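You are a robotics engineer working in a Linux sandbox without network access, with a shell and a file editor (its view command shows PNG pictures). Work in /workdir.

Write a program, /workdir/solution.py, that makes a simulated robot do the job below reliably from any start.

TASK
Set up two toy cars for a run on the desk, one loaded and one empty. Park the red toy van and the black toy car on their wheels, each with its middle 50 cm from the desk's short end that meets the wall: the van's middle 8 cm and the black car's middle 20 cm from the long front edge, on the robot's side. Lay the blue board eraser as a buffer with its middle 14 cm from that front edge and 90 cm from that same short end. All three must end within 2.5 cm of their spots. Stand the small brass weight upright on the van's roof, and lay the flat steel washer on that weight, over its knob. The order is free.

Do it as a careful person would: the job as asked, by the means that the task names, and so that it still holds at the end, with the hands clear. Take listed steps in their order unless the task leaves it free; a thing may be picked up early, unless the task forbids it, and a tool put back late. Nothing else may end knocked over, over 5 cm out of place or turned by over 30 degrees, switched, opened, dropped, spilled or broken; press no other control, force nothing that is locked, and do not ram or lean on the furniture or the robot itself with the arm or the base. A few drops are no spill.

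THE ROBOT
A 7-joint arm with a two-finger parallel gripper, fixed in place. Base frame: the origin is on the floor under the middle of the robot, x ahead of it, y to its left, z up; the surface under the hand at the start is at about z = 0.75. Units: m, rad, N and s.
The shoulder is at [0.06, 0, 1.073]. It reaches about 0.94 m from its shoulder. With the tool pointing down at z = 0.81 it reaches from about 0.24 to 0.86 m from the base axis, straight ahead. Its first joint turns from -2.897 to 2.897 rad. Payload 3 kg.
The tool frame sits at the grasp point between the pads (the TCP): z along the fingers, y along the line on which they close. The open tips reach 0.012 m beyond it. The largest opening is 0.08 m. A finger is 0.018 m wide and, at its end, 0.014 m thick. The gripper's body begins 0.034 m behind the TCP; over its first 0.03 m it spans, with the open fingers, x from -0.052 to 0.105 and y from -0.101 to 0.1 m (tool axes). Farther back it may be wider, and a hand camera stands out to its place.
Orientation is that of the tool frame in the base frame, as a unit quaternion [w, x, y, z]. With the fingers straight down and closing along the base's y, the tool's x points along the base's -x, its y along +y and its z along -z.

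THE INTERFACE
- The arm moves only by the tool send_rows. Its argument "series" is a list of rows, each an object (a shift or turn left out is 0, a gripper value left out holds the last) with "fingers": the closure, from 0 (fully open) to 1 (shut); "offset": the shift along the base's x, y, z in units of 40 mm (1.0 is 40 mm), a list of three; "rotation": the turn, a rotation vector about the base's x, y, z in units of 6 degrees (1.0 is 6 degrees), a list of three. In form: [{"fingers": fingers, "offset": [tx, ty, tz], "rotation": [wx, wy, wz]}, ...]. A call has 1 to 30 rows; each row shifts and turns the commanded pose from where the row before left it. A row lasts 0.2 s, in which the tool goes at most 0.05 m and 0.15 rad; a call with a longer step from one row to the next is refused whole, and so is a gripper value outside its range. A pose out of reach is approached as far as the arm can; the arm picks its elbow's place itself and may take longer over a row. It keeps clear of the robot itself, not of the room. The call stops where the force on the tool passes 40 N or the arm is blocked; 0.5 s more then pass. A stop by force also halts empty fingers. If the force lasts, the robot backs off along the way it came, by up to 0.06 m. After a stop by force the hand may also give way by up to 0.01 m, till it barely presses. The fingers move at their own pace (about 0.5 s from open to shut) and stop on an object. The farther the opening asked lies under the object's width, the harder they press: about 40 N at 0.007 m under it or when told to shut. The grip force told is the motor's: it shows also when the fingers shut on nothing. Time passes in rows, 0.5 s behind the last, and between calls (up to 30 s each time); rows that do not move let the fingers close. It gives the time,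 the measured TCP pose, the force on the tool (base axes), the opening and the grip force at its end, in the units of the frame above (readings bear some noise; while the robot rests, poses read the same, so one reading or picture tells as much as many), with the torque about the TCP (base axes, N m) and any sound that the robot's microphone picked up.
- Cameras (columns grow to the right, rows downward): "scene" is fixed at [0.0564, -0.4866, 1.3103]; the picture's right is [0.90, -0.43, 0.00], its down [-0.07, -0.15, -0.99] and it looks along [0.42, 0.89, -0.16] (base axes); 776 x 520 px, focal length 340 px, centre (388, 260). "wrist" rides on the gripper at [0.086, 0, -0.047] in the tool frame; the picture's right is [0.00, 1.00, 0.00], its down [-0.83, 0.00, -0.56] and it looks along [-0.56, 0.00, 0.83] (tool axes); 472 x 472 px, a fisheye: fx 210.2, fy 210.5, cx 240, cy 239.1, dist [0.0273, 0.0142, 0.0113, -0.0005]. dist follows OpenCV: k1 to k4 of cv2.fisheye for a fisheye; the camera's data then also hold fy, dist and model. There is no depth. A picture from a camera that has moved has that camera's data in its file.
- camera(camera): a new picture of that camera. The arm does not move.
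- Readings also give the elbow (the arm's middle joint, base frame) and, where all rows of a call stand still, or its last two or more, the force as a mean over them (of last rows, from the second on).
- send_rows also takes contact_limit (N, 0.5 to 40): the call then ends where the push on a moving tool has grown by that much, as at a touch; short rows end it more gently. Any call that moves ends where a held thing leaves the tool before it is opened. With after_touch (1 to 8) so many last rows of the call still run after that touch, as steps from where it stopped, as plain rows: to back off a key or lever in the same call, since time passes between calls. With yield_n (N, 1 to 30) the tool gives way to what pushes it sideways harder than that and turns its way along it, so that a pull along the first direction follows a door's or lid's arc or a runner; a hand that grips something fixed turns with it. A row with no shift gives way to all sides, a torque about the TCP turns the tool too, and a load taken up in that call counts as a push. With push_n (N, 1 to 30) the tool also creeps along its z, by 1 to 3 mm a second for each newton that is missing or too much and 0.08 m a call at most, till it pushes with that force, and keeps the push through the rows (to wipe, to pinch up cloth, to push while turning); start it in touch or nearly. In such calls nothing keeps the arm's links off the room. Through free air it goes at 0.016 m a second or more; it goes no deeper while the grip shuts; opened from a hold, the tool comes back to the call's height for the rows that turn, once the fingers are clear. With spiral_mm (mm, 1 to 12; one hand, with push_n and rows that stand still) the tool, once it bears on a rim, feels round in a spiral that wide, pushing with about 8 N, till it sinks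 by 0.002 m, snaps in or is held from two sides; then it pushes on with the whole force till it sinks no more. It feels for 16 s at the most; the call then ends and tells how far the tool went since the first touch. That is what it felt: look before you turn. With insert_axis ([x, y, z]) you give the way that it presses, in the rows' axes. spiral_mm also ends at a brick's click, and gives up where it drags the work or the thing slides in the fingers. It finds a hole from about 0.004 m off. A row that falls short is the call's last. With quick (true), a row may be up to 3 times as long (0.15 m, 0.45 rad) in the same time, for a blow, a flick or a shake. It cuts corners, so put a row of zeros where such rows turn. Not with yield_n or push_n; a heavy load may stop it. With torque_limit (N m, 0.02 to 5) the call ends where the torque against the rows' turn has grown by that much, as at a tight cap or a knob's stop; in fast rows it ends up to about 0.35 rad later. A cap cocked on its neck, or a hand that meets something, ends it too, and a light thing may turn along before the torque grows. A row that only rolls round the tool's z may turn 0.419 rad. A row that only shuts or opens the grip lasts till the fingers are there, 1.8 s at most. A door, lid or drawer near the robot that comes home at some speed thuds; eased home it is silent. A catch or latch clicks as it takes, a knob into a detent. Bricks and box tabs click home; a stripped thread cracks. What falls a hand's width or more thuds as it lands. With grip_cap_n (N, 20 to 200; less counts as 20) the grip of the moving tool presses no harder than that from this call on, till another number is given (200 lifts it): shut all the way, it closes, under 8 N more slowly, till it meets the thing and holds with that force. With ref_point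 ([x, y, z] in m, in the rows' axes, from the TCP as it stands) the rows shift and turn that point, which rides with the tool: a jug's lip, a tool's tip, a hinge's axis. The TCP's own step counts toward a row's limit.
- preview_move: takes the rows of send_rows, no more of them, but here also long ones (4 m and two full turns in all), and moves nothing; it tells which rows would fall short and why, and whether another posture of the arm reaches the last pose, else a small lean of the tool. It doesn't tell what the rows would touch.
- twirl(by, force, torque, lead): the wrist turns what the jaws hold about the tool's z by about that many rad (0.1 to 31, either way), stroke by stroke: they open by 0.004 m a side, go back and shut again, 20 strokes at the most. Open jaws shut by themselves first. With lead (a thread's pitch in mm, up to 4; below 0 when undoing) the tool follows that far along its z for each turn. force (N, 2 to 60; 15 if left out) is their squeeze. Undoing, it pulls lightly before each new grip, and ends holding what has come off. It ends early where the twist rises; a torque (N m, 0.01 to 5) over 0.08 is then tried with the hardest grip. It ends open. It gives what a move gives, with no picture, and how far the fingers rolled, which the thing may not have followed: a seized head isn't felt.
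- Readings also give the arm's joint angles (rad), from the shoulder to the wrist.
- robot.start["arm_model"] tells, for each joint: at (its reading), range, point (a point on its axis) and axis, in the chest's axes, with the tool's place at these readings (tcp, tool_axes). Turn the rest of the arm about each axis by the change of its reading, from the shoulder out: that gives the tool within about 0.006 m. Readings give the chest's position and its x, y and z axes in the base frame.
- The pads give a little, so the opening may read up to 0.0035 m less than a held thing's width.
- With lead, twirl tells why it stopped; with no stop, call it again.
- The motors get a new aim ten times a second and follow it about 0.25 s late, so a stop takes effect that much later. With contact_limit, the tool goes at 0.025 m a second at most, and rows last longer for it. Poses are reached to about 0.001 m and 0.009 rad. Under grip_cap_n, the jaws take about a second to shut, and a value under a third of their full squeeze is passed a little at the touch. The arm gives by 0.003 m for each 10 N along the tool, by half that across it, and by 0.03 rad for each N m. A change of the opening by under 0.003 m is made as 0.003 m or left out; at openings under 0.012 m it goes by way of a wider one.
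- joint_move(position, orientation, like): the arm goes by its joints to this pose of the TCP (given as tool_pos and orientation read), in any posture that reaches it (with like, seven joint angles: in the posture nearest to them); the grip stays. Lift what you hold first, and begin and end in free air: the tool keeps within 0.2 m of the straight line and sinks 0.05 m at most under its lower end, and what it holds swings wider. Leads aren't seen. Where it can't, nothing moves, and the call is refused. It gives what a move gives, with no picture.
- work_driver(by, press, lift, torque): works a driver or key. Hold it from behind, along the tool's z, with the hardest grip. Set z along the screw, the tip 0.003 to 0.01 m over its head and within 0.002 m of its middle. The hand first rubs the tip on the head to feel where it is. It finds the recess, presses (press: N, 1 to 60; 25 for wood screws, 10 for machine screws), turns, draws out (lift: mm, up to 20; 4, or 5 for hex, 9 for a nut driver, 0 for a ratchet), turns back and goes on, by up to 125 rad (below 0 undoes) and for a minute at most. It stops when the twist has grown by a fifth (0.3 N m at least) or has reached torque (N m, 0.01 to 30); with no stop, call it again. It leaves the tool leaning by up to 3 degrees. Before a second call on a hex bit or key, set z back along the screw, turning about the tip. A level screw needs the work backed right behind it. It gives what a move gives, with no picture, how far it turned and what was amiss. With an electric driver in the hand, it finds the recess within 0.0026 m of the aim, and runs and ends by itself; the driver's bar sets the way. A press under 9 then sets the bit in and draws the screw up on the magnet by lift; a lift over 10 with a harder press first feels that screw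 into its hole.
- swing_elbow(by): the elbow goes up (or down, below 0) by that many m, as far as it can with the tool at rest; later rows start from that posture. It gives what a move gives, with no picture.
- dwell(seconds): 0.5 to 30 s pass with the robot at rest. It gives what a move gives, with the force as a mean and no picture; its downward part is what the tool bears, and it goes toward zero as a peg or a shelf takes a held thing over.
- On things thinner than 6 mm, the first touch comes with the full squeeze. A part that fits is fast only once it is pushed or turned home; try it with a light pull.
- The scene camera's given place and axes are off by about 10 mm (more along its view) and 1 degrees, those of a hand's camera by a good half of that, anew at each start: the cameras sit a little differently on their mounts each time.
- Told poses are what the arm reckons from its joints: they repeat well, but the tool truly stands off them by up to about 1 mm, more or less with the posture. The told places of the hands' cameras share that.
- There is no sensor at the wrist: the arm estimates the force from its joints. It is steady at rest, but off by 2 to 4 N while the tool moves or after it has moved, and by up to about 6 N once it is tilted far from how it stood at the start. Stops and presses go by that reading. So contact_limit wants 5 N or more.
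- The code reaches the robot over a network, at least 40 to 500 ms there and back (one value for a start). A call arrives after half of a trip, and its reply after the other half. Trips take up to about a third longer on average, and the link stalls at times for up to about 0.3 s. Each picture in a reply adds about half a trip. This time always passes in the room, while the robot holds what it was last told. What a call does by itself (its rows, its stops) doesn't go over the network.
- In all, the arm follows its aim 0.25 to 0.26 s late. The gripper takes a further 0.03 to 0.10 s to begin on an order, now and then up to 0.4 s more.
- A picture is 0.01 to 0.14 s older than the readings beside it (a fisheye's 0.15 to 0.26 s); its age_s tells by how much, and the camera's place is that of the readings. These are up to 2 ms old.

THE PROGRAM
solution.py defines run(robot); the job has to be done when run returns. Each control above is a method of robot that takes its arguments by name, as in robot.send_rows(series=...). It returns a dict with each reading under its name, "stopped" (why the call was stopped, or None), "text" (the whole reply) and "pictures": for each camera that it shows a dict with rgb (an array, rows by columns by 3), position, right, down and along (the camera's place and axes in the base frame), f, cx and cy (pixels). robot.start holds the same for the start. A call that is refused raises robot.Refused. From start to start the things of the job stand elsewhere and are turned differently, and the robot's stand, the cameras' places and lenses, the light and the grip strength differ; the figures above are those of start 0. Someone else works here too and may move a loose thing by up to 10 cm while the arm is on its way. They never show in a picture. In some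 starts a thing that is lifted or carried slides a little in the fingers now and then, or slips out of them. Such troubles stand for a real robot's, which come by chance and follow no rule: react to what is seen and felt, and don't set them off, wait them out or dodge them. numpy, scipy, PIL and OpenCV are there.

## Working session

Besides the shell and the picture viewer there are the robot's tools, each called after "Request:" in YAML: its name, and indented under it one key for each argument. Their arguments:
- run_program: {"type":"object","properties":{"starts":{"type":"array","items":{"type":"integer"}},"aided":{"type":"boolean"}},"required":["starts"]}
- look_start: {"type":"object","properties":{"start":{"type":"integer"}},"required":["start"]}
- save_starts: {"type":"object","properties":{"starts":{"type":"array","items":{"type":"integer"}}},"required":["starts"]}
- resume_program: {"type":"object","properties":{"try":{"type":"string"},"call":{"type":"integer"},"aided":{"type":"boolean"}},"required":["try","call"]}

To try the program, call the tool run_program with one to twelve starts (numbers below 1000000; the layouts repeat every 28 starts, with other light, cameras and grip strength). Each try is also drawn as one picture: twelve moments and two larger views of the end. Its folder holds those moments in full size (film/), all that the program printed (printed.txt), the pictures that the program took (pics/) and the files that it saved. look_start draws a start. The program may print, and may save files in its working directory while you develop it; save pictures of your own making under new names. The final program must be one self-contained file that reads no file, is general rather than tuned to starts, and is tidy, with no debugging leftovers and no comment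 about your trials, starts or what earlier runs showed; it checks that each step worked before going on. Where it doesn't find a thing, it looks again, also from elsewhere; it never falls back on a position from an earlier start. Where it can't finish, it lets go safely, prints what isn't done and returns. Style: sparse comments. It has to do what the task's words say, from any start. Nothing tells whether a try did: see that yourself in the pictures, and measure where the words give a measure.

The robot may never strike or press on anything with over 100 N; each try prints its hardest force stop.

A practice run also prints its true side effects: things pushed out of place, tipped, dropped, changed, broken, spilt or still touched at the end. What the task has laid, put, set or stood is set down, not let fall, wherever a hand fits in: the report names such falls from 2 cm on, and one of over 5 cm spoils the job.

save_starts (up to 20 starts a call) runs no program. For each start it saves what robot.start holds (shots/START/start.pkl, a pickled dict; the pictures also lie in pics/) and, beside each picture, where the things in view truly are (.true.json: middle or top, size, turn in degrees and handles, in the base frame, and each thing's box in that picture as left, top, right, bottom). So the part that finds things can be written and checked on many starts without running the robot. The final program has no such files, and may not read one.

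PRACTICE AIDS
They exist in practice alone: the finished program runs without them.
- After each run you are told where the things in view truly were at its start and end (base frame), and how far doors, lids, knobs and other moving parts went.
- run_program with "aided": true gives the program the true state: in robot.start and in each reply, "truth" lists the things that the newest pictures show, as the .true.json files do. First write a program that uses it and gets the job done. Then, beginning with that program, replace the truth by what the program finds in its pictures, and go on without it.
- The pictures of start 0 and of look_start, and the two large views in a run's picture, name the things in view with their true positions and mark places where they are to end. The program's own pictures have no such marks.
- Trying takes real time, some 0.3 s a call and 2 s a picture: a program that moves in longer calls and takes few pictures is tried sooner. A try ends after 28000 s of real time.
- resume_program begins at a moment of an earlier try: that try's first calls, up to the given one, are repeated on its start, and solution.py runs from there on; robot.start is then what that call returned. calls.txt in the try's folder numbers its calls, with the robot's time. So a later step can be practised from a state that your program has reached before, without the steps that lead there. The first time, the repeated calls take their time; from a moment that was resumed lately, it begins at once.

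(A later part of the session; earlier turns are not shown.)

```bash
cd /workdir && cat src/a_view.py src/b_desk.py src/c_spot.py
```

```text
"""Park two toy cars and an eraser on the desk, and load the van with a weight and a washer."""
import itertools

import cv2
import numpy as np
from scipy import ndimage
from scipy.optimize import least_squares, minimize
from scipy.sparse import csr_matrix
from scipy.sparse.csgraph import dijkstra
from scipy.spatial.transform import Rotation

TOP = 0.75
TIP = 0.012
LENS = np.array([0.0857, 0.0, -0.0467])


def heading(deg):
    return np.array([np.cos(np.radians(deg)), np.sin(np.radians(deg))])


def bearing(vec):
    return float(np.degrees(np.arctan2(vec[1], vec[0])))


def wrap(deg, about=0.0, period=360.0):
    return (deg - about + period / 2) % period - period / 2 + about


def attitude(yaw, tilt=0.0):
    """Tool axes: the camera looks toward `yaw`, and `tilt` leans the hand that way."""
    return Rotation.from_euler("ZY", [yaw, tilt], degrees=True).as_matrix() @ np.diag([-1.0, 1.0, -1.0])


def from_quaternion(q):
    return Rotation.from_quat([q[1], q[2], q[3], q[0]]).as_matrix()


def corners(xs, ys, zs):
    return np.array(list(itertools.product(xs, ys, zs)), float)


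def lifted(xy, z):
    xy = np.asarray(xy, float)
    return np.concatenate([xy, np.broadcast_to(z, xy.shape[:-1])[..., None]], -1)


def blur(image, sigma):
    return cv2.GaussianBlur(image, (0, 0), sigma)


def ramp(x, zero, one):
    return np.clip((x - zero) / (one - zero), 0, 1)


def grid(centre, half_x, half_y, step, yaw=0.0):
    """Points of a level raster; columns run along `yaw`."""
    nx, ny = round(half_x / step), round(half_y / step)
    a, b = np.meshgrid(np.arange(-nx, nx + 1) * step, np.arange(-ny, ny + 1) * step)
    return np.asarray(centre[:2]) + a[..., None] * heading(yaw) + b[..., None] * heading(yaw + 90)


class View:
    """A wrist picture. `mount` is the shared correction of the camera's place and turn."""

    def __init__(self, picture, reading, mount, shift):
        self.rgb = blur(picture["rgb"].astype(np.float32), 0.6)
        self.focal = np.array([picture["f"], picture["fy"]])
        self.centre = np.array([picture["cx"], picture["cy"]])
        self.dist = np.asarray(picture["dist"], float)
        axes = np.array([picture["right"], picture["down"], picture["along"]]).T
        self.told_axes = Rotation.from_matrix(axes).as_matrix()
        self.told_place = picture["position"] + shift
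        self.mount = mount
        self.tcp = np.array(reading["tool_pos"])
        self.tool = from_quaternion(reading["orientation"])
        self.opening = reading["gripper_width"]
        self.clear = self.find_clear()
        self.classify()

    def pose(self, mount=None):
        mount = self.mount if mount is None else mount
        return (self.told_place + self.told_axes @ mount[:3],
                self.told_axes @ Rotation.from_rotvec(mount[3:]).as_matrix())

    def distort(self, angle):
        return angle * (1 + angle ** 2 * np.polyval(self.dist[::-1], angle ** 2))

    def project(self, points):
        place, axes = self.pose()
        d = (points - place) @ axes
        r = np.maximum(np.hypot(d[..., 0], d[..., 1]), 1e-9)
        scale = self.distort(np.arctan2(r, d[..., 2])) / r
        return (self.centre + self.focal * d[..., :2] * scale[..., None]).astype(np.float32)

    def rays(self, pixels):
        d = (pixels - self.centre) / self.focal
        r = np.maximum(np.linalg.norm(d, axis=-1), 1e-9)
        angles = np.linspace(0, 1.6, 800)
        angle = np.interp(r, self.distort(angles), angles)
        return lifted(d * (np.sin(angle) / r)[..., None], np.cos(angle))

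    def land(self, rays, z=TOP, mount=None):
        place, axes = self.pose(mount)
        d = rays @ axes.T
        return place[:2] + d[..., :2] * ((z - place[2]) / np.minimum(d[..., 2], -1e-3))[..., None]

    def sample(self, image, points):
        px = self.project(points)
        return cv2.remap(image, px[..., 0], px[..., 1], cv2.INTER_LINEAR)

    def shows(self, thing):
        """What share of the thing lies in plain view."""
        return self.sample(self.clear, thing.points()[None]).mean()

    def find_clear(self):
        """1 where the picture shows the room, 0 on the hand and outside the lens's circle."""
        rows, cols = self.rgb.shape[:2]
        mask = np.zeros((rows, cols), np.uint8)
        cv2.circle(mask, tuple(int(c) for c in self.centre), int(1.12 * self.focal[0]), 1, -1)
        mask[:3] = mask[:, :3] = mask[:, -3:] = 0
        pad = 0.002 if self.mount.any() else 0.009
        for side in (-1, 1):
            inner = self.opening / 2 - pad
            finger = np.vstack([
                corners([-0.009 - pad, 0.009 + pad], side * (inner + np.array([0, 0.015 + 2 * pad])), [TIP + pad, -0.008]),
                corners([-0.011 - pad, 0.011 + pad], side * (inner + np.array([0, 0.030 + 2 * pad])), [-0.022, -0.036])])
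            outline = cv2.convexHull(self.project(self.tcp + finger @ self.tool.T))
            cv2.fillConvexPoly(mask, outline.astype(np.int32), 0)
        edge = corners([0.022], np.linspace(-0.11, 0.11, 23), [-0.034 + pad])
        line = self.project(self.tcp + edge @ self.tool.T)
        cv2.fillPoly(mask, [np.vstack([line, [cols, line[-1, 1]], [cols, rows], [0, rows], [0, line[0, 1]]]).astype(np.int32)], 0)
        return mask.astype(np.float32)

    def classify(self):
        """Colours are taken relative to the desk's wood, which evens out light and colour cast."""
        log = np.log(self.rgb + 8)
        red, blue = log[..., 0] - log[..., 1], log[..., 1] - log[..., 2]
        usable = (self.clear > 0) & (self.rgb.max(-1) < 250) & (self.rgb[..., 0] > 90)
        woody = usable & (red > 0.08) & (red < 0.42) & (blue > 0.08) & (blue < 0.45)
        wood = np.median(log[woody], 0) if woody.sum() > 500 else np.log([208.0, 170.0, 136.0])
        self.log = log
        self.light = log[..., 1] - wood[1]
        self.red = red - (wood[0] - wood[1])
        self.yellow = blue - (wood[1] - wood[2])
        self.warmth = ((self.rgb[..., 0] - self.rgb[..., 2]) / (np.exp(wood[0]) - np.exp(wood[2]))).astype(np.float32)
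        self.glare = blur((ramp(self.light, 0.0, 0.15) * ramp(self.warmth, 0.7, 0.35)).astype(np.float32), 8)
        self.plain = (ramp(np.abs(self.red), 0.3, 0.2) * ramp(np.abs(self.yellow), 0.4, 0.3)
                      * ramp(self.light, -0.7, -0.5)).astype(np.float32)


def grain(view, points, step):
    """The fine pattern of the desk's top in a raster, and where it can be trusted."""
    ok = view.sample(view.clear * view.plain, lifted(points, TOP)) > 0.9
    place = view.pose()[0]
    ok &= np.linalg.norm(points - place[:2], axis=-1) < 1.3 * (place[2] - TOP)
    ok = cv2.erode(ok.astype(np.uint8), np.ones((7, 7), np.uint8)) > 0
    grey = view.sample(view.log.mean(-1), lifted(points, TOP))
    fine = blur(grey, 0.0008 / step) - blur(grey, 0.0035 / step)
    return fine / np.sqrt(blur(fine * fine, 0.012 / step) + 1e-5), ok


def match_patches(a, b, size, search):
    """Pixel pairs that show the same wood, each with the sharpness of its match."""
    (fine_a, ok_a), (fine_b, ok_b) = a, b
    whole = cv2.erode((ok_a & ok_b).astype(np.uint8), np.ones((2 * size + 1,) * 2, np.uint8))
    far = size + search
    found = []
    for r, c in np.argwhere(whole[far:-far:size, far:-far:size]) * size + far:
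        score = cv2.matchTemplate(fine_b[r - far:r + far + 1, c - far:c + far + 1],
                                  fine_a[r - size:r + size + 1, c - size:c + size + 1], cv2.TM_CCOEFF_NORMED)
        _, best, _, (i, j) = cv2.minMaxLoc(score)
        if best < 0.4 or min(i, j) == 0 or max(i, j) == 2 * search:
            continue
        s = score[j - 1:j + 2, i - 1:i + 2]
        cross = (s[0, 2] + s[2, 0] - s[0, 0] - s[2, 2]) / 4
        curve = np.array([[2 * s[1, 1] - s[1, 0] - s[1, 2], cross], [cross, 2 * s[1, 1] - s[0, 1] - s[2, 1]]])
        values, vectors = np.linalg.eigh(curve)
        if values[0] > 1e-4:
            shift = np.linalg.solve(curve, [(s[1, 2] - s[1, 0]) / 2, (s[2, 1] - s[0, 1]) / 2])
            weight = vectors * np.sqrt(values / values[1]) @ vectors.T * best
            found.append(([c, r], [c + i - search, r + j - search] + np.clip(shift, -1, 1), weight))
    return found


def calibrate(views, points, step, on_top):
    """Find how the camera sits on its mount from the wood seen with the hand turned different ways."""
    mount = views[0].mount
    spread = np.array([0.006] * 3 + [0.012] * 3)
    origin, along, across = points[0, 0], points[0, 1] - points[0, 0], points[1, 0] - points[0, 0]
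    for size, search, scale in ((24, 26, 0.003), (18, 8, 0.001), (14, 3, 0.0004), (14, 3, 0.0003)):
        rasters = [(fine, ok & on_top) for fine, ok in (grain(v, points, step) for v in views)]
        pairs = []
        for i, j in itertools.combinations(range(len(views)), 2):
            found = match_patches(rasters[i], rasters[j], size, search)
            if found:
                at_i, at_j, weight = (np.array(x) for x in zip(*found))
                rays = [views[k].rays(views[k].project(lifted(origin + at[:, :1] * along + at[:, 1:] * across, TOP)))
                        for k, at in ((i, at_i), (j, at_j))]
                pairs.append((views[i], views[j], *rays, weight @ np.array([along, across]) / step))

        def misfit(m):
            gaps = [np.einsum("nij,nj->ni", w, a.land(ra, TOP, m) - b.land(rb, TOP, m)).ravel()
                    for a, b, ra, rb, w in pairs]
            return np.concatenate(gaps + [m / spread * scale])

        mount[:] = least_squares(misfit, mount, loss="cauchy", f_scale=scale, x_scale=spread).x
class Desk:
    """Desk coordinates: u from the end at the wall, v from the front edge."""

    def __init__(self, corner, yaw):
        self.corner, self.yaw = np.asarray(corner, float), yaw
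        self.axes = np.array([heading(yaw), heading(yaw + 90)])

    def point(self, u, v):
        return self.corner + np.array([u, v]) @ self.axes

    def coords(self, xy):
        return (np.asarray(xy)[..., :2] - self.corner) @ self.axes.T


def warmth_map(views, points, z):
    total, weight = 0, 0
    for view in views:
        place = view.pose()[0]
        slant = np.linalg.norm(points - place[:2], axis=-1) / (place[2] - z)
        w = (view.sample(view.clear, lifted(points, z)) > 0.99) * (slant < 2) / (0.3 + slant ** 2) ** 2
        total = total + w * np.clip(view.sample(view.warmth, lifted(points, z)), 0, 1.3)
        weight = weight + w
    return np.where(weight > 0, total / np.maximum(weight, 1e-9), np.nan)


def rise(warmth, width, least):
    """For each row of a raster, how much more like wood the rows after it are than those before."""
    step = ndimage.correlate1d(warmth, np.r_[-np.ones(width), 0, np.ones(width)] / width, axis=0, cval=np.nan, mode="constant")
    seen = np.isfinite(step).sum(1)
    return np.nansum(step, 1) / np.maximum(seen, least)


def find_front_edge(views, near=None):
    """The desk's long edge as (direction along it, distance from the base axis, strength)."""
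    step = 0.004 if near is None else 0.001
    yaws = np.arange(-150, -20, 1.5) if near is None else near[0] + np.arange(-2.4, 2.5, 0.15)
    middle, half = (0.45, 0.32) if near is None else (near[1], 0.04)
    best = (0, 0, -1)
    for yaw in yaws:
        points = grid(middle * heading(yaw + 90), 0.6, 0.01, 0.01, yaw)[1] + \
            np.arange(-half, half, step)[:, None, None] * heading(yaw + 90)
        score = rise(warmth_map(views, points, TOP - 0.011), 4, 50)
        if score.max() > best[2]:
            best = (float(yaw), middle - half + step * score.argmax(), float(score.max()))
    return best


def find_end(views, yaw, distance):
    """The desk's end on the robot's left as (place along the front edge, strength)."""
    places = np.arange(-1.0, -0.1, 0.002)
    across = np.arange(0.03, 0.26, 0.005)
    points = places[:, None, None] * heading(yaw) + (distance + across)[None, :, None] * heading(yaw + 90)
    warmth = warmth_map(views, points, TOP - 0.006)
    score = np.minimum(rise(warmth, 3, 30), rise(warmth, 25, 30) + 0.2)
    return float(places[score.argmax()]), float(score.max())
VAN, CAR, ERASER, WEIGHT, WASHER = "red van", "black car", "eraser", "brass weight", "washer"
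SIZE = {VAN: (0.076, 0.030, 0.024), CAR: (0.076, 0.030, 0.020), ERASER: (0.110, 0.045, 0.028),
        WEIGHT: (0.016, 0.016, 0.0167), WASHER: (0.024, 0.024, 0.0025)}
ROUND = (WEIGHT, WASHER)


def likeness(view, name):
    """For each pixel, how well its colour suits the thing."""
    if name == VAN:
        return ramp(view.red, 0.2, 0.55)
    if name == ERASER:
        return ramp(view.red, -0.35, -0.6) * ramp(view.yellow, -0.25, -0.45)
    if name == WEIGHT:
        return ramp(view.yellow - 1.5 * np.clip(view.red, -0.2, 0.5), 0.0, 0.45) * ramp(view.warmth, 0.3, 0.6)
    grey = ramp(view.warmth, 0.75, 0.2)
    if name == WASHER:
        return grey
    tinted = np.maximum(ramp(view.yellow, -0.42, -0.58), ramp(view.red, 0.3, 0.6))
    return grey * (0.3 + 0.7 * ramp(view.light, -0.3, -0.8)) * (1 - tinted)


def fuse(views, images, points, z, most=1.6):
    """The images laid on a level raster, steep sights without glare counting most; NaN where none sees it."""
    total, weight = 0, 0
    for view, image in zip(views, images):
        place = view.pose()[0]
        slant = np.linalg.norm(points - place[:2], axis=-1) / (place[2] - z)
        layers = np.dstack([image, view.clear, view.glare]).astype(np.float32)
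        value, clear, glare = np.moveaxis(view.sample(layers, lifted(points, z)), -1, 0)
        w = (clear > 0.99) * (slant < most) * ramp(glare, 1.02, 0.0) ** 3 / (0.5 + slant ** 2) ** 2
        total, weight = total + w * value, weight + w
    return np.where(weight > 0, total / np.maximum(weight, 1e-9), np.nan).astype(np.float32)


def average(image, region):
    return cv2.filter2D(image, -1, (region / region.sum()).astype(np.float32), borderType=cv2.BORDER_REPLICATE)


def match_block(image, step, length, width, yaw):
    a, b = np.moveaxis(grid([0, 0], 0.07, 0.07, step, -yaw), -1, 0)
    inside = (np.abs(a) < length / 2 - 0.002) & (np.abs(b) < width / 2 - 0.002)
    halves = [average(image, inside & (a * s >= 0)) for s in (-1, 1)]
    sides = [average(image, (np.abs(a) < length / 2) & (np.abs(b * s - width / 2 - 0.007) < 0.004)) for s in (-1, 1)]
    ends = average(image, (np.abs(np.abs(a) - length / 2 - 0.007) < 0.004) & (np.abs(b) < width / 2))
    return (np.minimum(*halves) + sum(halves)) / 3 - 0.5 * np.maximum(*sides) - 0.25 * sum(sides) - 0.5 * ends


def match_round(image, step, name):
    a, b = np.moveaxis(grid([0, 0], 0.022, 0.022, step), -1, 0)
    r = np.hypot(a, b)
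    sectors = [a * x + b * y > 0.7 * r for x, y in map(heading, range(0, 360, 45))]
    if name == WEIGHT:
        around = np.sort([average(image, s & (r > 0.012) & (r < 0.02)) for s in sectors], 0)
        return average(image, r < 0.0075) - 0.7 * around[-1] - 0.7 * around[-3]
    ring = np.array([average(image, s & (r > 0.0075) & (r < 0.011)) for s in sectors])
    around = np.array([average(image, s & (r > 0.0135) & (r < 0.017)) for s in sectors])
    return np.minimum(ring.min(0) - average(image, r < 0.005), np.sort(ring - around, 0)[2])


def sprawling(mask, step):
    """Where the mask belongs to a patch much too long for the weight, such as a measuring tape."""
    labels, _ = ndimage.label(ndimage.binary_dilation(mask, iterations=round(0.004 / step)))
    lengths = [step * np.hypot(*labels[box].shape) for box in ndimage.find_objects(labels)]
    return np.r_[0, lengths][labels] > 0.07


def spot(name, views, points, allowed, floor=TOP):
    """The likeliest place for the thing on a raster."""
    along = points[0, 1] - points[0, 0]
    step = np.linalg.norm(along)
    level = floor + (0.85 if name in (ERASER, WASHER) else 0.55) * SIZE[name][2]
    image = fuse(views, [likeness(v, name) for v in views], points, level)
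    seen = cv2.erode(np.isfinite(image).astype(np.uint8), np.ones((9, 9), np.uint8)) > 0
    image = np.nan_to_num(image)
    if name == WEIGHT:
        seen &= ~sprawling(image > 0.6, step)
    if name in ROUND:
        yaws, scores = [0], match_round(image, step, name)[None]
    else:
        yaws = np.arange(0, 180, 7.5)
        scores = np.array([match_block(image, step, *SIZE[name][:2], yaw) for yaw in yaws])
    best = np.where(allowed & seen, scores.max(0), -1)
    row, col = np.unravel_index(best.argmax(), best.shape)
    yaw = yaws[scores[:, row, col].argmax()] + bearing(along)
    return Thing(name, [*points[row, col], floor + SIZE[name][2] / 2], yaw, score=float(best[row, col]))
```

```bash
cd /workdir && cat src/d_fit.py src/e_room.py src/f_arm.py
```

```text
def disc(radius, z):
    return lifted(radius * heading(np.arange(0, 360, 12)).T, z)


def slab(length, width, radius, z, shift=0.0):
    core = np.array([length / 2 - radius, width / 2 - radius])
    rim = heading(np.arange(0.1, 360, 14.99)).T
    sides = corners(np.linspace(-core[0], core[0], 9), [-width / 2, width / 2], [0])[:, :2]
    ends = corners([-length / 2, length / 2], np.linspace(-core[1], core[1], 5), [0])[:, :2]
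    return lifted(np.vstack([np.sign(rim) * core + radius * rim, sides, ends]) + [shift, 0], z)


# Convex parts about each thing's middle; -1 marks a hole.
SHAPE = {
    VAN: [(1, np.vstack([slab(0.073, 0.0255, 0.007, -0.009), slab(0.0755, 0.029, 0.007, -0.0037),
                         slab(0.036, 0.018, 0.003, 0.0115, -0.0135)]))],
    CAR: [(1, np.vstack([slab(0.074, 0.0273, 0.006, -0.007), slab(0.071, 0.0273, 0.006, 0.004),
                         slab(0.020, 0.020, 0.003, 0.0095)]))],
    ERASER: [(1, np.vstack([slab(0.109, 0.044, 0.002, -0.014), slab(0.109, 0.043, 0.006, 0.010)]))],
    WEIGHT: [(1, np.vstack([disc(0.0076, -0.0083), disc(0.0076, 0.002), disc(0.003, 0.0035)])),
             (1, np.vstack([disc(0.0035, 0.005), disc(0.0052, 0.0067), disc(0.0035, 0.0084)]))],
    WASHER: [(1, np.vstack([disc(0.0119, -0.00125), disc(0.0119, 0.00125)])), (-1, disc(0.0062, 0.0006))],
}


class Thing:
    """A thing's pose: its middle, then yaw, pitch and roll in degrees."""

    def __init__(self, name, place, yaw=0.0, pitch=0.0, roll=0.0, score=0.0):
        self.name, self.score = name, score
        self.place = np.array(place, float)
        self.yaw, self.pitch, self.roll = yaw, pitch, roll
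        self.axes = Rotation.from_euler("ZYX", [yaw, pitch, roll], degrees=True).as_matrix()
        self.xy = self.place[:2]
        self.lean = float(np.degrees(np.arccos(np.clip(self.axes[2, 2], -1, 1))))
        self.aloft = bool(self.place[2] > TOP + 0.02)

    def parts(self):
        return [(sign, self.place + points @ self.axes.T) for sign, points in SHAPE[self.name]]

    def points(self):
        return np.vstack([points for _, points in self.parts()])

    def distance(self, other):
        return np.linalg.norm(self.xy - other.xy)

    def is_near(self, other):
        """The same place, as far as a search by colour can tell; glare or a load may hide one end."""
        across = abs((self.xy - other.xy) @ heading(other.yaw + 90))
        return across < 0.015 and self.distance(other) < max(0.015, SIZE[self.name][0] / 3)


def standing(name, xy, yaw=0.0, floor=TOP):
    return Thing(name, [*xy, floor + SIZE[name][2] / 2], yaw)


def best_of(things):
    return max(things, key=lambda thing: thing.score)


def silhouette(view, name):
    """High on the thing and low on what lies around it."""
    if name == WEIGHT:
        return likeness(view, name)
    if name == WASHER:
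        return ramp(-view.red - view.yellow, -0.15, 0.5)
    return np.maximum(ramp(0.5 * np.abs(view.red) - view.yellow, 0.05, 0.4), ramp(view.light, -0.5, -1.0))


def outline(view, points):
    """Evenly spaced pixels on a convex part's outline, their outward directions and the outline's length."""
    hull = cv2.convexHull(view.project(points))[:, 0]
    hull = np.vstack([hull, hull[:1]])
    run = np.r_[0, np.cumsum(np.linalg.norm(np.diff(hull, axis=0), axis=1))]
    marks = np.linspace(0, run[-1], 64, endpoint=False)
    line = np.stack([np.interp(marks, run, hull[:, k]) for k in (0, 1)], 1)
    tangent = np.roll(line, -1, 0) - np.roll(line, 1, 0)
    return line, tangent[:, ::-1] * [1, -1] / np.maximum(np.linalg.norm(tangent, axis=1), 1e-6)[:, None], run[-1]


def outline_contrast(view, image, thing, swell=0.0):
    """How sharply the picture changes across the thing's outline."""
    parts = [(sign, *outline(view, points)) for sign, points in thing.parts()]
    total = weight = 0
    for sign, line, outward, length in parts:
        shown = np.full(len(line), length)
        for _, other, normals, _ in parts:
            if other is not line and sign > 0:
                shown *= ramp((line @ normals.T - (other * normals).sum(1)).max(1), -1.0, 1.0)
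        px = line + (np.array([-4, -2, -1, 1, 2, 4]) + sign * swell)[:, None, None] * outward
        values = ndimage.map_coordinates(image, [px[..., 1], px[..., 0]], order=1, cval=np.nan)
        total += sign * shown @ np.nan_to_num(np.array([1, 2, 3, -3, -2, -1]) / 6 @ values)
        weight += shown.sum()
    return total / weight


def fit(guess, views, free):
    """Move the guess till its outline lies on the pictures' edges; `free` picks from x, y, z, yaw, pitch, roll."""
    images = [np.where(v.clear > 0, silhouette(v, guess.name), np.nan) for v in views]
    start = np.r_[guess.place, guess.yaw, guess.pitch, guess.roll]
    units = np.diag([0.001, 0.001, 0.001, 3.0, 4.0, 4.0])[list(free)]

    def posed(x, score=0.0):
        state = start + x[:-1] @ units
        return Thing(guess.name, state[:3], *state[3:], score)

    def cost(x):
        thing = posed(x)
        return 0.01 * x[-1] ** 2 - np.mean([outline_contrast(v, image, thing, x[-1]) for v, image in zip(views, images)])

    seeds = [np.r_[a, b, np.zeros(len(free) - 1)] for a in range(-6, 7, 2) for b in range(-6, 7, 2)]
    x = min(seeds, key=cost)
    for size in (1.5, 0.7):
        simplex = np.vstack([x, x + size * np.eye(len(x))])
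        best = minimize(cost, x, method="Nelder-Mead", options=dict(initial_simplex=simplex, xatol=0.03, fatol=1e-4))
        x = best.x
    return posed(x, -best.fun)


def mean_over(name, views, thing, xs, ys, z):
    """How well a patch, given in the thing's own axes, has the colour of `name`."""
    points = thing.place + corners(xs, ys, [z])[None] @ thing.axes.T
    return float(np.mean([v.sample(likeness(v, name), points) for v in views]))


def shows_brass(views, thing, z):
    return mean_over(WEIGHT, views, thing, [-0.002, 0.002], [-0.002, 0.002], z) > 0.5


def facing(van, views):
    """The same van with its yaw toward its bonnet: the windscreen is neither red nor brass."""
    ahead, behind = (sum(mean_over(name, views, van, s * np.linspace(0.005, 0.013, 5), [-0.005, 0, 0.005], 0.009)
                         for name in (VAN, WEIGHT)) for s in (1, -1))
    return van if ahead < behind else fit(standing(VAN, van.xy, van.yaw + 180), views, (0, 1, 3))


def is_over(block, xy, margin=0.0):
    return bool(block) and all(np.abs((xy - block.xy) @ block.axes[:2, :2]) < np.array(SIZE[block.name][:2]) / 2 + margin)


def measure(guess, views, van):
    """The pose that best explains close pictures of a thing near the guess."""
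    name, xy = guess.name, guess.xy
    if name == WASHER:
        poses = [fit(standing(name, xy), views[:1], (0, 1))]
        if len(views) > 1:
            leans = ((0, 0), (25, 0), (-25, 0), (0, 25), (0, -25))
            free = best_of(fit(Thing(name, [*xy, TOP + z], 0, *lean), views, (0, 1, 2, 4, 5))
                           for z in (0.005, 0.022, 0.036) for lean in leans)
            poses = [free] if free.place[2] > TOP + 0.004 else poses
    elif name == WEIGHT:
        floor = TOP + SIZE[VAN][2] * is_over(van, xy)
        upright = fit(standing(name, xy, 0, floor), views, (0, 1))
        lying = best_of(fit(Thing(name, [*xy, floor + 0.008], turn, 90), views, (0, 1, 3)) for turn in range(0, 360, 45))
        # A circle suits a lying weight fairly well, too.
        poses = [lying if lying.score > 0.8 * upright.score else upright]
    else:
        poses = [fit(standing(name, xy + shift * heading(guess.yaw), guess.yaw + turn), views, (0, 1, 3))
                 for shift in np.linspace(-0.25, 0.25, 5) * SIZE[name][0] for turn in (-6, 0, 6)]
    return facing(best_of(poses), views) if name == VAN else best_of(poses)
CELL = 0.004
CLUTTER = 0.025
HEADROOM = 0.006
CARRY = 0.012
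RIM = 0.032  # width of the desk's rounded front edge


def span(a, b, step):
    return np.linspace(a, b, int(np.ceil(abs(b - a) / step)) + 1)


def hand_points(opening):
    """Points on the underside of the hand, in tool axes."""
    parts = [corners([-0.032, 0, 0.032], span(-0.102, 0.102, 0.016), [-0.034]),
             corners([-0.032, 0.032], span(-0.102, 0.102, 0.03), [-0.07, -0.1]),
             corners(span(0.05, 0.105, 0.015), [-0.016, 0, 0.016], [-0.034]),
             corners([-0.052], span(-0.05, 0.05, 0.02), [-0.055, -0.1]),
             disc(0.05, -0.13)[::2], disc(0.085, -0.17)[::2]]
    for side in (-1, 1):
        parts.append(corners([-0.009, 0, 0.009], side * (opening / 2 + np.array([0, 0.007, 0.014])), [TIP]))
        parts.append(corners([-0.011, 0, 0.011], [side * (opening / 2 + 0.026)], [-0.015]))
    return np.vstack(parts)


def strain(place, yaw, tilt):
    """By how many metres a tool pose asks too much of the arm's length or of its last joint; 0 in reach."""
    along = attitude(yaw, tilt)[:, 2]
    wrist = place - 0.207 * along
    radial = np.arctan2(wrist[..., 1], wrist[..., 0])
    arm = wrist - lifted(0.06 * np.stack([np.cos(radial), np.sin(radial)], -1), 1.073)
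    length = np.hypot(arm @ along, np.linalg.norm(np.cross(arm, along), axis=-1) - 0.088)
    twist = np.abs(yaw - np.degrees(radial) - 45) - 160
    return np.maximum(length - 0.708, 0) + np.maximum(0.3 - length, 0) + 0.002 * np.maximum(twist, 0)


class Room:
    """Heights over the desk: its clutter as surveyed, and the job's things as last seen."""

    def __init__(self, desk, views):
        self.desk = desk
        self.points = grid(desk.point(0.76, 0.28), 0.76, 0.44, CELL, desk.yaw)
        self.origin = desk.coords(self.points[0, 0])
        self.u, self.v = np.moveaxis(desk.coords(self.points), -1, 0)
        wood = [ramp(np.abs(v.red), 0.2, 0.1) * ramp(np.abs(v.yellow), 0.3, 0.15) * v.plain for v in views]
        clutter = ~(fuse(views, wood, self.points, TOP + 0.003, 2.0) > 0.25) & (self.v > RIM + 0.004) & (self.u > 0.04)
        may_rise = ndimage.binary_dilation(clutter, iterations=3) | (self.v > 0.5)
        self.fixed = np.maximum(np.where(clutter, CLUTTER, -1), self.carve(views, may_rise)).astype(np.float32)

    def carve(self, views, may_rise):
        """Tall things are dark: keep the places in the air that look dark from every side."""
        darks = [cv2.morphologyEx((v.light < -0.45).astype(np.float32), cv2.MORPH_CLOSE, np.ones((9, 9))) for v in views]
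        levels = np.arange(0.05, 0.2, 0.01)
        solid = []
        for level in levels:
            seen = dark = 0
            for view, image in zip(views, darks):
                value, clear = np.moveaxis(view.sample(np.dstack([image, view.clear]), lifted(self.points, TOP + level)), -1, 0)
                seen, dark = seen + (clear > 0.99), dark + (clear > 0.99) * value
            solid.append((seen >= 3) & (dark > 0.85 * seen) & may_rise & (self.v > 0.1))
        solid = ndimage.binary_opening(np.array(solid), np.ones((3, 3, 3)))
        return np.where(solid, levels[:, None, None] + 0.01, -1).max(0)

    def erase(self, thing):
        """Take one of the job's things out of the fixed clutter."""
        self.fixed[self.footprint(thing, 0.005)] = -1
        clutter = self.fixed > 0
        self.fixed[self.footprint(thing, 0.014) & ~ndimage.binary_opening(clutter, np.ones((3, 3)))] = -1

    def cells(self, xy):
        at = np.rint((self.desk.coords(xy) - self.origin) / CELL).astype(int)
        return np.clip(at[..., 1], 0, self.u.shape[0] - 1), np.clip(at[..., 0], 0, self.u.shape[1] - 1)

    def footprint(self, thing, margin=0.0):
        mask = np.zeros(self.u.shape, np.uint8)
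        rows, cols = self.cells(thing.points())
        cv2.fillConvexPoly(mask, cv2.convexHull(np.stack([cols, rows], 1).astype(np.int32)), 1)
        return cv2.distanceTransform(1 - mask, cv2.DIST_L2, 5) * CELL <= margin

    def heights(self, things, margin):
        heights = self.fixed.copy()
        for thing in things:
            area = self.footprint(thing)
            heights[area] = np.maximum(heights[area], thing.points()[:, 2].max() - TOP)
        reach = np.linalg.norm(grid([0, 0], margin, margin, CELL), axis=-1) <= margin + CELL / 4
        return cv2.dilate(heights, reach.astype(np.uint8))

    def lift(self, heights, points):
        """How far these points would have to rise to clear everything."""
        return (heights[self.cells(points)] + HEADROOM - (points[..., 2] - TOP)).max(-1)

    def route(self, things, body, start, end, rolls):
        """Tool poses that take the hand and its load low over the desk, from just above `start` to above `end`."""
        yaw, tilt = start[3:]
        above = max(0, start[2] + (body @ attitude(yaw, tilt)[2]).min() - TOP)
        place = start[:3] - [0, 0, above]
        step = 2 * CELL
        here, there = self.desk.coords(place), self.desk.coords(end)
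        low = np.floor((np.minimum(np.minimum(here, there) - 0.15, [9, 0.04]) - here) / step)
        high = np.ceil((np.maximum(here, there) + 0.15 - here) / step)
        lattice = here + step * np.stack(np.meshgrid(np.arange(low[0], high[0] + 1), np.arange(low[1], high[1] + 1)), -1)
        xy, v = self.desk.corner + lattice @ self.desk.axes, lattice[..., 1]
        turns = round((end[3] - yaw) / 15)
        yaws = yaw + 15.0 * np.arange(min(turns, 0) - 6, max(turns, 0) + 7)
        maps = [np.pad(self.heights(things, margin), 100, mode="edge") for margin in (0.004, 0.016)]
        row, col = np.rint((lattice[0, 0] - self.origin)[::-1] / CELL).astype(int) + 100
        lifts = np.full((2, len(yaws), *v.shape), CARRY)
        costs = np.zeros(lifts.shape[1:])
        for k, angle in enumerate(yaws):
            points = body @ attitude(angle, tilt).T
            shifts = np.rint(points[:, :2] @ self.desk.axes.T / CELL).astype(int) + [col, row]
            for (c, r), z in zip(shifts, points[:, 2] + place[2] - TOP):
                for lift, heights in zip(lifts[:, k], maps):
                    np.maximum(lift, heights[r:r + 2 * len(v):2, c:c + 2 * v.shape[1]:2] + HEADROOM - z, out=lift)
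            askew = abs(np.sin(np.radians(angle - self.desk.yaw))) * rolls
            costs[k] = 1 + askew + (6 + 6 * askew) * ramp(v, 0.085, 0.03) + 3000 * strain(lifted(xy, place[2]), angle, tilt)
        first = (6 - min(turns, 0), -int(low[1]), -int(low[0]))
        lifts[0][first] = CARRY + above
        extra = (lifts - CARRY) / 0.02
        costs += 4 * extra[0] + extra[0] ** 2 + 1.5 * extra[1]
        last = (first[0] + turns, *np.rint((there - lattice[0, 0])[::-1] / step).astype(int))
        k, r, c = cheapest_way(costs, first, last)
        way = np.column_stack([xy[r, c], ndimage.maximum_filter1d(lifts[0][k, r, c], 5), yaws[k]])
        way = np.vstack([way[:1], ndimage.uniform_filter1d(way, 3, axis=0), [*end[:2], way[-1, 2], end[3]]])
        way[0, 2] = way[1, 2]
        return np.column_stack([way + [0, 0, place[2], 0], np.full(len(way), tilt)])


def cheapest_way(costs, first, last):
    """Indices of the cheapest chain of neighbouring cells through layers of cost."""
    index = np.arange(costs.size).reshape(costs.shape)
    links = [(index[:-1], index[1:], 1.5), (index[:, :-1], index[:, 1:], 1.0), (index[:, :, :-1], index[:, :, 1:], 1.0),
             (index[:, :-1, :-1], index[:, 1:, 1:], 1.42), (index[:, :-1, 1:], index[:, 1:, :-1], 1.42)]
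    a, b, length = (np.concatenate([np.broadcast_to(link[i], link[0].shape).ravel() for link in links]) for i in range(3))
    graph = csr_matrix((length * (costs.flat[a] + costs.flat[b]), (a, b)), (costs.size,) * 2)
    previous = dijkstra(graph, directed=False, indices=index[last], return_predecessors=True)[1]
    chain = [index[first]]
    while chain[-1] != index[last]:
        chain.append(previous[chain[-1]])
    return np.unravel_index(chain, costs.shape)
class Mishap(Exception):
    """A step went wrong; things have to be looked at anew."""


class Arm:
    """Every move starts from the measured pose. A pose is x, y, z, yaw and tilt."""

    def __init__(self, robot):
        self.robot = robot
        self.mount = np.zeros(6)
        self.shifts = []
        self.load = None
        self.shut = False
        self.note(robot.start)

    def note(self, reading):
        self.reading = reading
        self.place = np.array(reading["tool_pos"])
        self.axes = from_quaternion(reading["orientation"])
        self.opening = reading["gripper_width"]
        self.yaw = wrap(bearing(self.axes[:, 1]) - 90, bearing(self.place) - np.degrees(reading["joint angles"][6]))
        self.tilt = float(np.degrees(np.arcsin(self.axes[2, 0])))
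        self.pose = np.r_[self.place, self.yaw, self.tilt]

    def send(self, rows, **limits):
        self.note(self.robot.send_rows(series=rows, **limits))
        stopped = self.reading["stopped"]
        if self.load and (self.opening < 0.8 * self.load or "left the tool" in (stopped or "")):
            self.load = None
            raise Mishap("it slipped from the fingers")
        return not stopped

    def follow(self, poses, step=0.035, **limits):
        """Go through the poses; False where the arm was stopped."""
        path = [self.pose]
        for pose in poses:
            leg = pose - path[-1]
            count = max(1, int(np.ceil(max(np.linalg.norm(leg[:3]) / step, np.linalg.norm(leg[3:]) / 6.5))))
            path.extend(np.linspace(path[-1], pose, count + 1)[1:])
        path = np.array(path + [path[-1]])
        axes = Rotation.from_matrix([self.axes] + [attitude(*pose[3:]) for pose in path[1:]])
        turns = (axes[1:] * axes[:-1].inv()).as_rotvec(degrees=True)
        turns /= np.maximum(1, np.linalg.norm(turns, axis=1, keepdims=True) / 8.4)
        rows = [{"offset": (shift / 0.04).tolist(), "rotation": (turn / 6).tolist()}
                for shift, turn in zip(np.diff(path[:, :3], axis=0), turns)]
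        return all(self.send(rows[k:k + 30], **limits) for k in range(0, len(rows), 30))

    def move(self, *poses, step=0.035, **limits):
        if not self.follow(poses, step, **limits):
            raise Mishap("the arm was stopped")

    def settle(self, pose, within=0.0006):
        for _ in range(5):
            off = np.abs(self.pose - pose)
            if np.hypot(*off[:2]) < within and off[2] < 0.002 and off[3] < 1.5:
                break
            self.move(pose, step=0.005)
        if np.linalg.norm(self.place - pose[:3]) > 0.004:
            raise Mishap("the arm does not get there")

    def rise(self, by, step=0.01):
        self.move(self.pose + [0, 0, by, 0, 0], step=step)

    def lower(self, pose, step=0.001, force=5):
        """Go down with care; True where something was touched."""
        return not self.follow([pose], step, contact_limit=force)

    def grip(self, opening):
        self.load, self.shut = None, opening == 0
        self.send([{"fingers": float(np.clip(1 - opening / 0.08, 0, 1))}, {}, {}], grip_cap_n=20)

    def raise_elbow(self):
        if abs(self.reading["joint angles"][2]) > 0.3:
            self.note(self.robot.swing_elbow(by=0.3))

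    def look(self, picture=None):
        picture = picture or self.robot.camera(camera="wrist")["pictures"]["wrist"]
        self.shifts.append(self.place + self.axes @ LENS - picture["position"])
        return View(picture, self.reading, self.mount, np.median(self.shifts[:12], 0))


class Hold:
    """A thing in the fingers, given in tool axes; the pads centre it between them."""

    def __init__(self, thing, pose, opening):
        tool = attitude(*pose[3:])
        self.name, self.opening = thing.name, opening
        self.middle = (thing.place - pose[:3]) @ tool * [1, 0, 1]
        self.axes = tool.T @ thing.axes
        self.points = self.middle + (thing.points() - thing.place) @ tool
        self.width = np.ptp(self.points[:, 1])

    def body(self, gap=0.0):
        return np.vstack([self.points, hand_points(self.opening + 2 * gap)])

    def pose(self, xy, floor, yaw, tilt):
        """The tool pose that rests the thing on this floor with its middle over `xy`."""
        tool = attitude(yaw, tilt)
        return np.r_[xy - (tool @ self.middle)[:2], floor - (self.points @ tool[2]).min(), yaw, tilt]

    def below(self, pose):
        """The thing as it would stand on the desk under a hand at this pose."""
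        tool = attitude(*pose[3:])
        return standing(self.name, pose[:2] + (tool @ self.middle)[:2], bearing(tool @ self.axes[:, 0]))

    def slide(self, view):
        """How far a washer has slid along the pads; only its top face shows, as its sides mirror the desk."""
        face = view.tcp + view.tool @ self.middle + [0, 0, SIZE[self.name][2] / 2]
        return (fit(Thing(self.name, face), [view], (0, 1)).place - face) @ view.tool[:, 0]
```

```bash
cd /workdir && sed -n 1,270p src/g_job.py
```

```text
GOAL = {VAN: (0.50, 0.08, 0), CAR: (0.50, 0.20, 0), ERASER: (0.90, 0.14, 90)}
ORDER = (VAN, ERASER, CAR, WEIGHT, WASHER)
BEARERS = {WEIGHT: {VAN}, WASHER: {VAN, WEIGHT}}
SURE = {VAN: 0.22, CAR: 0.36, ERASER: 0.3, WEIGHT: 0.28, WASHER: 0.25}
CLEAR_FIT = 0.33
TIP_HEIGHT = {VAN: 0.0035, CAR: 0.003, ERASER: 0.005, WEIGHT: 0.002, WASHER: 0.0}
ROOF = -0.011  # from the van's middle to its roof's
SHOULDER = 0.0093  # height of the weight's body, under the knob
CRUISE = 0.975
TRIES = 10
# Where the camera stands for the survey: u, v and yaw from the front edge's direction.
SURVEY = ((0.33, 0.20, 110), (0.47, 0.03, 90), (0.55, 0.30, 240), (0.70, 0.03, 90), (0.72, 0.20, 15), (0.92, 0.22, 90),
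          (0.95, 0.03, 90), (1.12, 0.03, 70), (1.20, 0.15, 180), (1.00, 0.36, 225), (0.82, 0.38, 255))


def camera_over(xy, z, yaw, tilt=0.0):
    """The tool pose that puts the camera at this place."""
    return np.r_[np.r_[xy, z] - attitude(yaw, tilt) @ LENS, yaw, tilt]


def tip_depth(tilt):
    return TIP * np.cos(np.radians(tilt)) + 0.009 * abs(np.sin(np.radians(tilt)))


def usable_yaw(yaw, xy):
    return wrap(yaw, bearing(xy) + 45)


def grip_options(thing, square, on_rim):
    """Ways to set the hand on a thing, as cost, yaw, tilt, slide along the hand's heading and width gripped."""
    width = SIZE[thing.name][1]
    if thing.name not in ROUND:
        slides = np.array([0, -1, 1, -2, 2, -3, 3]) * (0.013 if thing.name == ERASER else 0.008)
        ways = [(tilt / 30 + 60 * abs(slide) + 2 * (abs(slide) > 0.2 * SIZE[thing.name][0]), thing.yaw + turn, tilt, slide, width)
                for turn in (0, 180) for tilt in (0.0, 20.0, 30.0, 40.0, 50.0) for slide in slides]
        if thing.name != ERASER:
            ways += [(5 + tilt / 30, thing.yaw + turn, tilt, 0.0, SIZE[thing.name][0]) for turn in (90, 270) for tilt in (0.0, 30.0)]
    elif thing.name == WEIGHT and thing.lean > 45:
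        away = bearing(-thing.axes[:, 2])
        ways = [(0, away, -15.0, -0.001, width), (1.5, away, -8.0, -0.002, width)]
        ways += [(5, away + turn, 0.0, slide, width) for turn in (0, 90, 180, 270) for slide in (0, -0.005, 0.005)]
    else:
        yaws = bearing(thing.axes[:, 2]) + np.array([0, 180, -20, 160, 20, 200]) if thing.lean > 15 else square + np.arange(-180, 180, 15)
        stances = [(0.0, slide) for slide in (0, -0.003, 0.003, -0.006, 0.006)] + [(-8.0, 0.003), (-16.0, 0.003)]
        ways = [(on_rim * 3 * abs(np.sin(np.radians(yaw - square))) + 400 * abs(slide) - tilt / 16, yaw, tilt, slide, width)
                for yaw in yaws for tilt, slide in stances]
    return [(cost + abs(wrap(yaw - square)) / 150, yaw, *rest) for cost, yaw, *rest in ways]


class Job:
    def __init__(self, robot):
        self.arm = Arm(robot)
        self.things = {}
        self.done = set()
        self.handled = None
        self.slides = [0.0]
        self.desk = self.room = None

    # Looking

    def overlook(self, xy, yaw):
        """A picture from cruising height, as nearly over `xy` as the arm reaches."""
        pose = camera_over(xy, CRUISE - LENS[2], usable_yaw(yaw, xy))
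        pose[3] = np.clip(pose[3], bearing(pose) - 112, bearing(pose) + 202)
        while strain(pose[:3], *pose[3:]) > 0:
            pose[:2] += 0.01 * heading(bearing(pose)) * np.sign(0.55 - np.linalg.norm(pose[:2]))
        self.arm.move(np.r_[self.arm.place[:2], max(CRUISE, self.arm.place[2]), self.arm.pose[3:]], step=0.025)
        self.arm.move(pose)
        self.arm.raise_elbow()
        return self.arm.look()

    def find_desk(self):
        views = [self.arm.look(self.arm.robot.start["pictures"]["wrist"])]
        for turn in (0, 60, -60, 120):
            if turn:
                views.append(self.overlook(0.45 * heading(bearing(self.arm.place)), turn))
            yaw, distance, strength = find_front_edge(views)
            if strength > 0.4:
                break
        else:
            raise Mishap("the desk's front edge was not found")
        views = []
        for along in (-0.15, -0.32, -0.45, -0.56):
            views.append(self.overlook(along * heading(yaw) + (distance + 0.08) * heading(yaw + 90), yaw + 180))
            end, strength = find_end(views, yaw, distance)
            if strength > 0.45 and along - end < 0.36:
                self.desk = Desk(end * heading(yaw) + distance * heading(yaw + 90), yaw)
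                return views
        raise Mishap("the desk's end at the wall was not found")

    def survey(self):
        return [self.overlook(self.desk.point(u, v), self.desk.yaw + yaw) for u, v, yaw in SURVEY]

    def learn_desk(self):
        views = self.find_desk() + self.survey()
        points = grid(self.desk.point(0.7, 0.2), 0.65, 0.22, 0.001, self.desk.yaw)
        calibrate(views, points, 0.001, self.desk.coords(points)[..., 1] > 0.045)
        for view in views:
            view.clear = view.find_clear()
        yaw, distance, _ = find_front_edge(views, (self.desk.yaw, self.desk.corner @ self.desk.axes[1]))
        end = find_end(views, yaw, distance)[0]
        # The rounded edges turn dark a little inside the outline.
        self.desk = Desk((end - 0.009) * heading(yaw) + (distance - 0.0015) * heading(yaw + 90), yaw)
        self.room = Room(self.desk, views)
        for name in ORDER:
            if self.note(self.search(name, views)):
                self.room.erase(self.things[name])

    def others(self, *names):
        return [thing for name, thing in self.things.items() if name not in names]

    def riders(self, name):
        return [thing.name for thing in self.others(name) if name == VAN and thing.aloft and is_over(self.things.get(VAN), thing.xy)]

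    def beside(self, name):
        return self.others(name, *self.riders(name))

    def note(self, thing):
        """Remember a thing's pose, if there is one; what rides on it has gone along."""
        if thing:
            old = self.things.get(thing.name)
            if old and np.abs(thing.points() - old.points()).max() > 0.005:
                for name in self.riders(thing.name):
                    self.things[name] = Thing(name, thing.place + thing.axes @ ((self.things[name].place - old.place) @ old.axes))
                    self.done.discard(name)
            self.things[thing.name] = thing
        return thing

    def search(self, name, views, near=None, reach=0.17):
        """The thing as the pictures show it, roughly, or None."""
        centre, size = (self.desk.point(0.75, 0.26), (0.75, 0.3)) if near is None else (near, (reach + 0.05,) * 2)
        points = grid(centre, *size, 0.002, self.desk.yaw)
        allowed = (self.desk.coords(points) > 0.005).all(-1)
        if near is not None:
            allowed &= np.linalg.norm(points - near, axis=-1) < reach
        leads = [spot(name, views, points, allowed)]
        van = self.things.get(VAN)
        if name in ROUND and van and (near is None or is_over(van, near, reach)):
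            roof = grid(van.xy, 0.06, 0.06, 0.001, self.desk.yaw)
            leads += [spot(name, views, roof, np.linalg.norm(roof - van.xy, axis=-1) < 0.035, TOP + SIZE[VAN][2] + up)
                      for up in {0, SHOULDER * (name == WASHER)}]
        lead = best_of(leads)
        return lead if lead.score > SURE[name] else None

    def find(self, name):
        """Look near the thing's last place from two sides, then all over the desk."""
        self.done.discard(name)
        last = self.things.get(name)
        if last and self.note(self.search(name, [self.overlook(last.xy, self.desk.yaw + turn) for turn in (200, 70)], last.xy)):
            return
        if not self.note(self.search(name, self.survey())):
            self.things.pop(name, None)
            raise Mishap(f"the {name} was not found")

    def glance(self, name):
        """On the way to a thing, see that nothing along its route has been shifted."""
        u = (self.desk.coords(self.things[name].xy)[0] + GOAL.get(name, GOAL[VAN])[0]) / 2
        xy = self.desk.point(u, 0.14)
        view = self.overlook(xy, self.desk.yaw + 90)
        for thing in self.others(name, WASHER):
            shown = np.linalg.norm(thing.xy - xy) < 0.33 and view.shows(thing) > 0.999
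            if shown and not thing.aloft:
                seen = self.search(thing.name, [view], thing.xy, 0.05)
                if not seen or not seen.is_near(thing):
                    self.find(thing.name)

    def travel(self, pose):
        """Take the empty hand to a pose: up as far as needed, across and down."""
        arm = self.arm
        way = np.linspace(arm.pose, pose, 25)
        way[:, 2] = z = max(arm.place[2], pose[2])
        points = np.array([p[:3] + hand_points(arm.opening) @ attitude(*p[3:]).T for p in way])
        z += max(0, self.room.lift(self.room.heights(self.others(), 0.012), points).max() + 0.01)
        far = np.linalg.norm(pose[:2] - arm.place[:2]) > 0.2
        z = CRUISE if far else min(z, CRUISE)
        if z > arm.place[2] + 0.002:
            arm.rise(z - arm.place[2], 0.02)
        arm.move(np.r_[pose[:2], z, pose[3:]], step=0.035 if far else 0.02)
        if z > 0.9:
            arm.raise_elbow()
        if z > pose[2] + 0.002:
            arm.move(pose, step=0.02)

    def is_free(self, pose, heights):
        points = pose[:3] + hand_points(0.08) @ attitude(*pose[3:]).T
        return strain(pose[:3], *pose[3:]) == 0 and self.room.lift(heights, points) < 0

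    def look_down(self, thing, yaw, tilt=0.0, aside=0.0):
        """A close picture from over the thing, with the hand turned as nearly to `yaw` as there is room for."""
        heights = self.room.heights(self.others(), 0.012)
        z = thing.place[2] + (0.1 if thing.name in ROUND else 0.14)
        options = [(abs(turn) + abs(lean - tilt) + 2000 * up + 2000 * back, yaw + turn, lean, up, back)
                   for turn in range(-180, 180, 15) for lean in {0.0, tilt, 30.0, 45.0}
                   for up in (0, 0.03, 0.06, 0.12) for back in (0, 0.03, 0.06)]
        for _, angle, lean, up, back in sorted(options):
            pose = camera_over(thing.xy - (back + aside) * heading(angle), z + up, usable_yaw(angle, thing.xy), lean)
            if self.is_free(pose, heights):
                self.travel(pose)
                return self.arm.look()
        raise Mishap(f"there is no way to look at the {thing.name}")

    def sight(self, guess, view):
        van, views = self.things.get(VAN), [view]
        if guess.name in ROUND and is_over(van, guess.xy, 0.014):
            van = fit(van, views, (0, 1, 3))
            van = self.things[VAN] = van if van.score > CLEAR_FIT * view.shows(van) else self.check(VAN)
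            if guess.name == WASHER:
                views += [self.look_down(guess, van.yaw + turn, aside=0.07) for turn in (10, 180)]
        thing = measure(guess, views, van)
        if thing.name == WASHER and thing.aloft and thing.lean < 14 and shows_brass(views, thing, 0.004):
            self.things[WEIGHT] = standing(WEIGHT, thing.xy, 0, TOP + SIZE[VAN][2])
        return thing

    def examine(self, name):
        """The thing's pose from a close look; it is searched for where it has gone."""
        for _ in range(5):
            if name not in self.things:
                self.find(name)
            guess = self.things[name]
            grasps = self.grasps(guess)
            view = self.look_down(guess, *(grasps[0][0][3:] if grasps else [self.desk.yaw + 90]))
            lead = self.search(name, [view], guess.xy, 0.06) or guess
            if not lead.is_near(guess):
                self.note(lead)
                continue
            thing = self.sight(lead, view)
            if thing.score > CLEAR_FIT:
                return self.note(thing)
            self.find(name)
        raise Mishap(f"the {name} could not be made out")

    # Handling

    def grasps(self, thing, ignore=None):
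        """Ways to take the thing, the best first, each as (pose, opening, width gripped)."""
        name = thing.name
        if name == WASHER:
            tips = max(TOP, thing.place[2] - 0.003)
        else:
            tips = TIP_HEIGHT[name] + (thing.points()[:, 2].min() if thing.aloft else TOP)
        under = {WEIGHT: VAN, WASHER: WEIGHT}.get(name) if thing.aloft else None
        others = self.others(name, ignore, under)
        maps = [(price, self.room.heights(others, margin)) for price, margin in ((0, 0.012), (0.7, 0.008), (2, 0.004), (6, 0.0))]
        found = []
        for cost, yaw, tilt, slide, width in grip_options(thing, self.desk.yaw + 90, self.is_on_rim(thing)):
            yaw = usable_yaw(yaw, thing.xy)
            place = np.r_[thing.xy + (slide + 0.009 * np.sin(np.radians(tilt))) * heading(yaw), tips + tip_depth(tilt)]
            cost += 500 * strain(place, yaw, tilt)
            for tight, gap in ((0, 0.008), (0.6, 0.004)):
                opening = min(0.08, width + 2 * gap)
                points = place + hand_points(opening) @ attitude(yaw, tilt).T
                price = next((price for price, heights in maps if self.room.lift(heights, points) < 0.002), None)
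                if price is not None and cost < 12:
                    found.append((cost + tight + price, np.r_[place, yaw, tilt], opening, width))
        return [option[1:] for option in sorted(found, key=lambda option: option[0])]

    def is_on_rim(self, thing):
        return self.desk.coords(thing.xy)[1] < RIM + 0.006

    def is_still(self, thing, view):
        seen = fit(thing, [view], (0, 1))
        return seen.score > 0.15 and seen.distance(thing) < (0.012 if thing.name == WEIGHT else 0.007)

    def best_grasp(self, thing):
        grasps = self.grasps(thing)
        if not grasps:
            raise Mishap(f"there is no room to take the {thing.name}")
        return grasps[0]

    def pick(self, thing):
```

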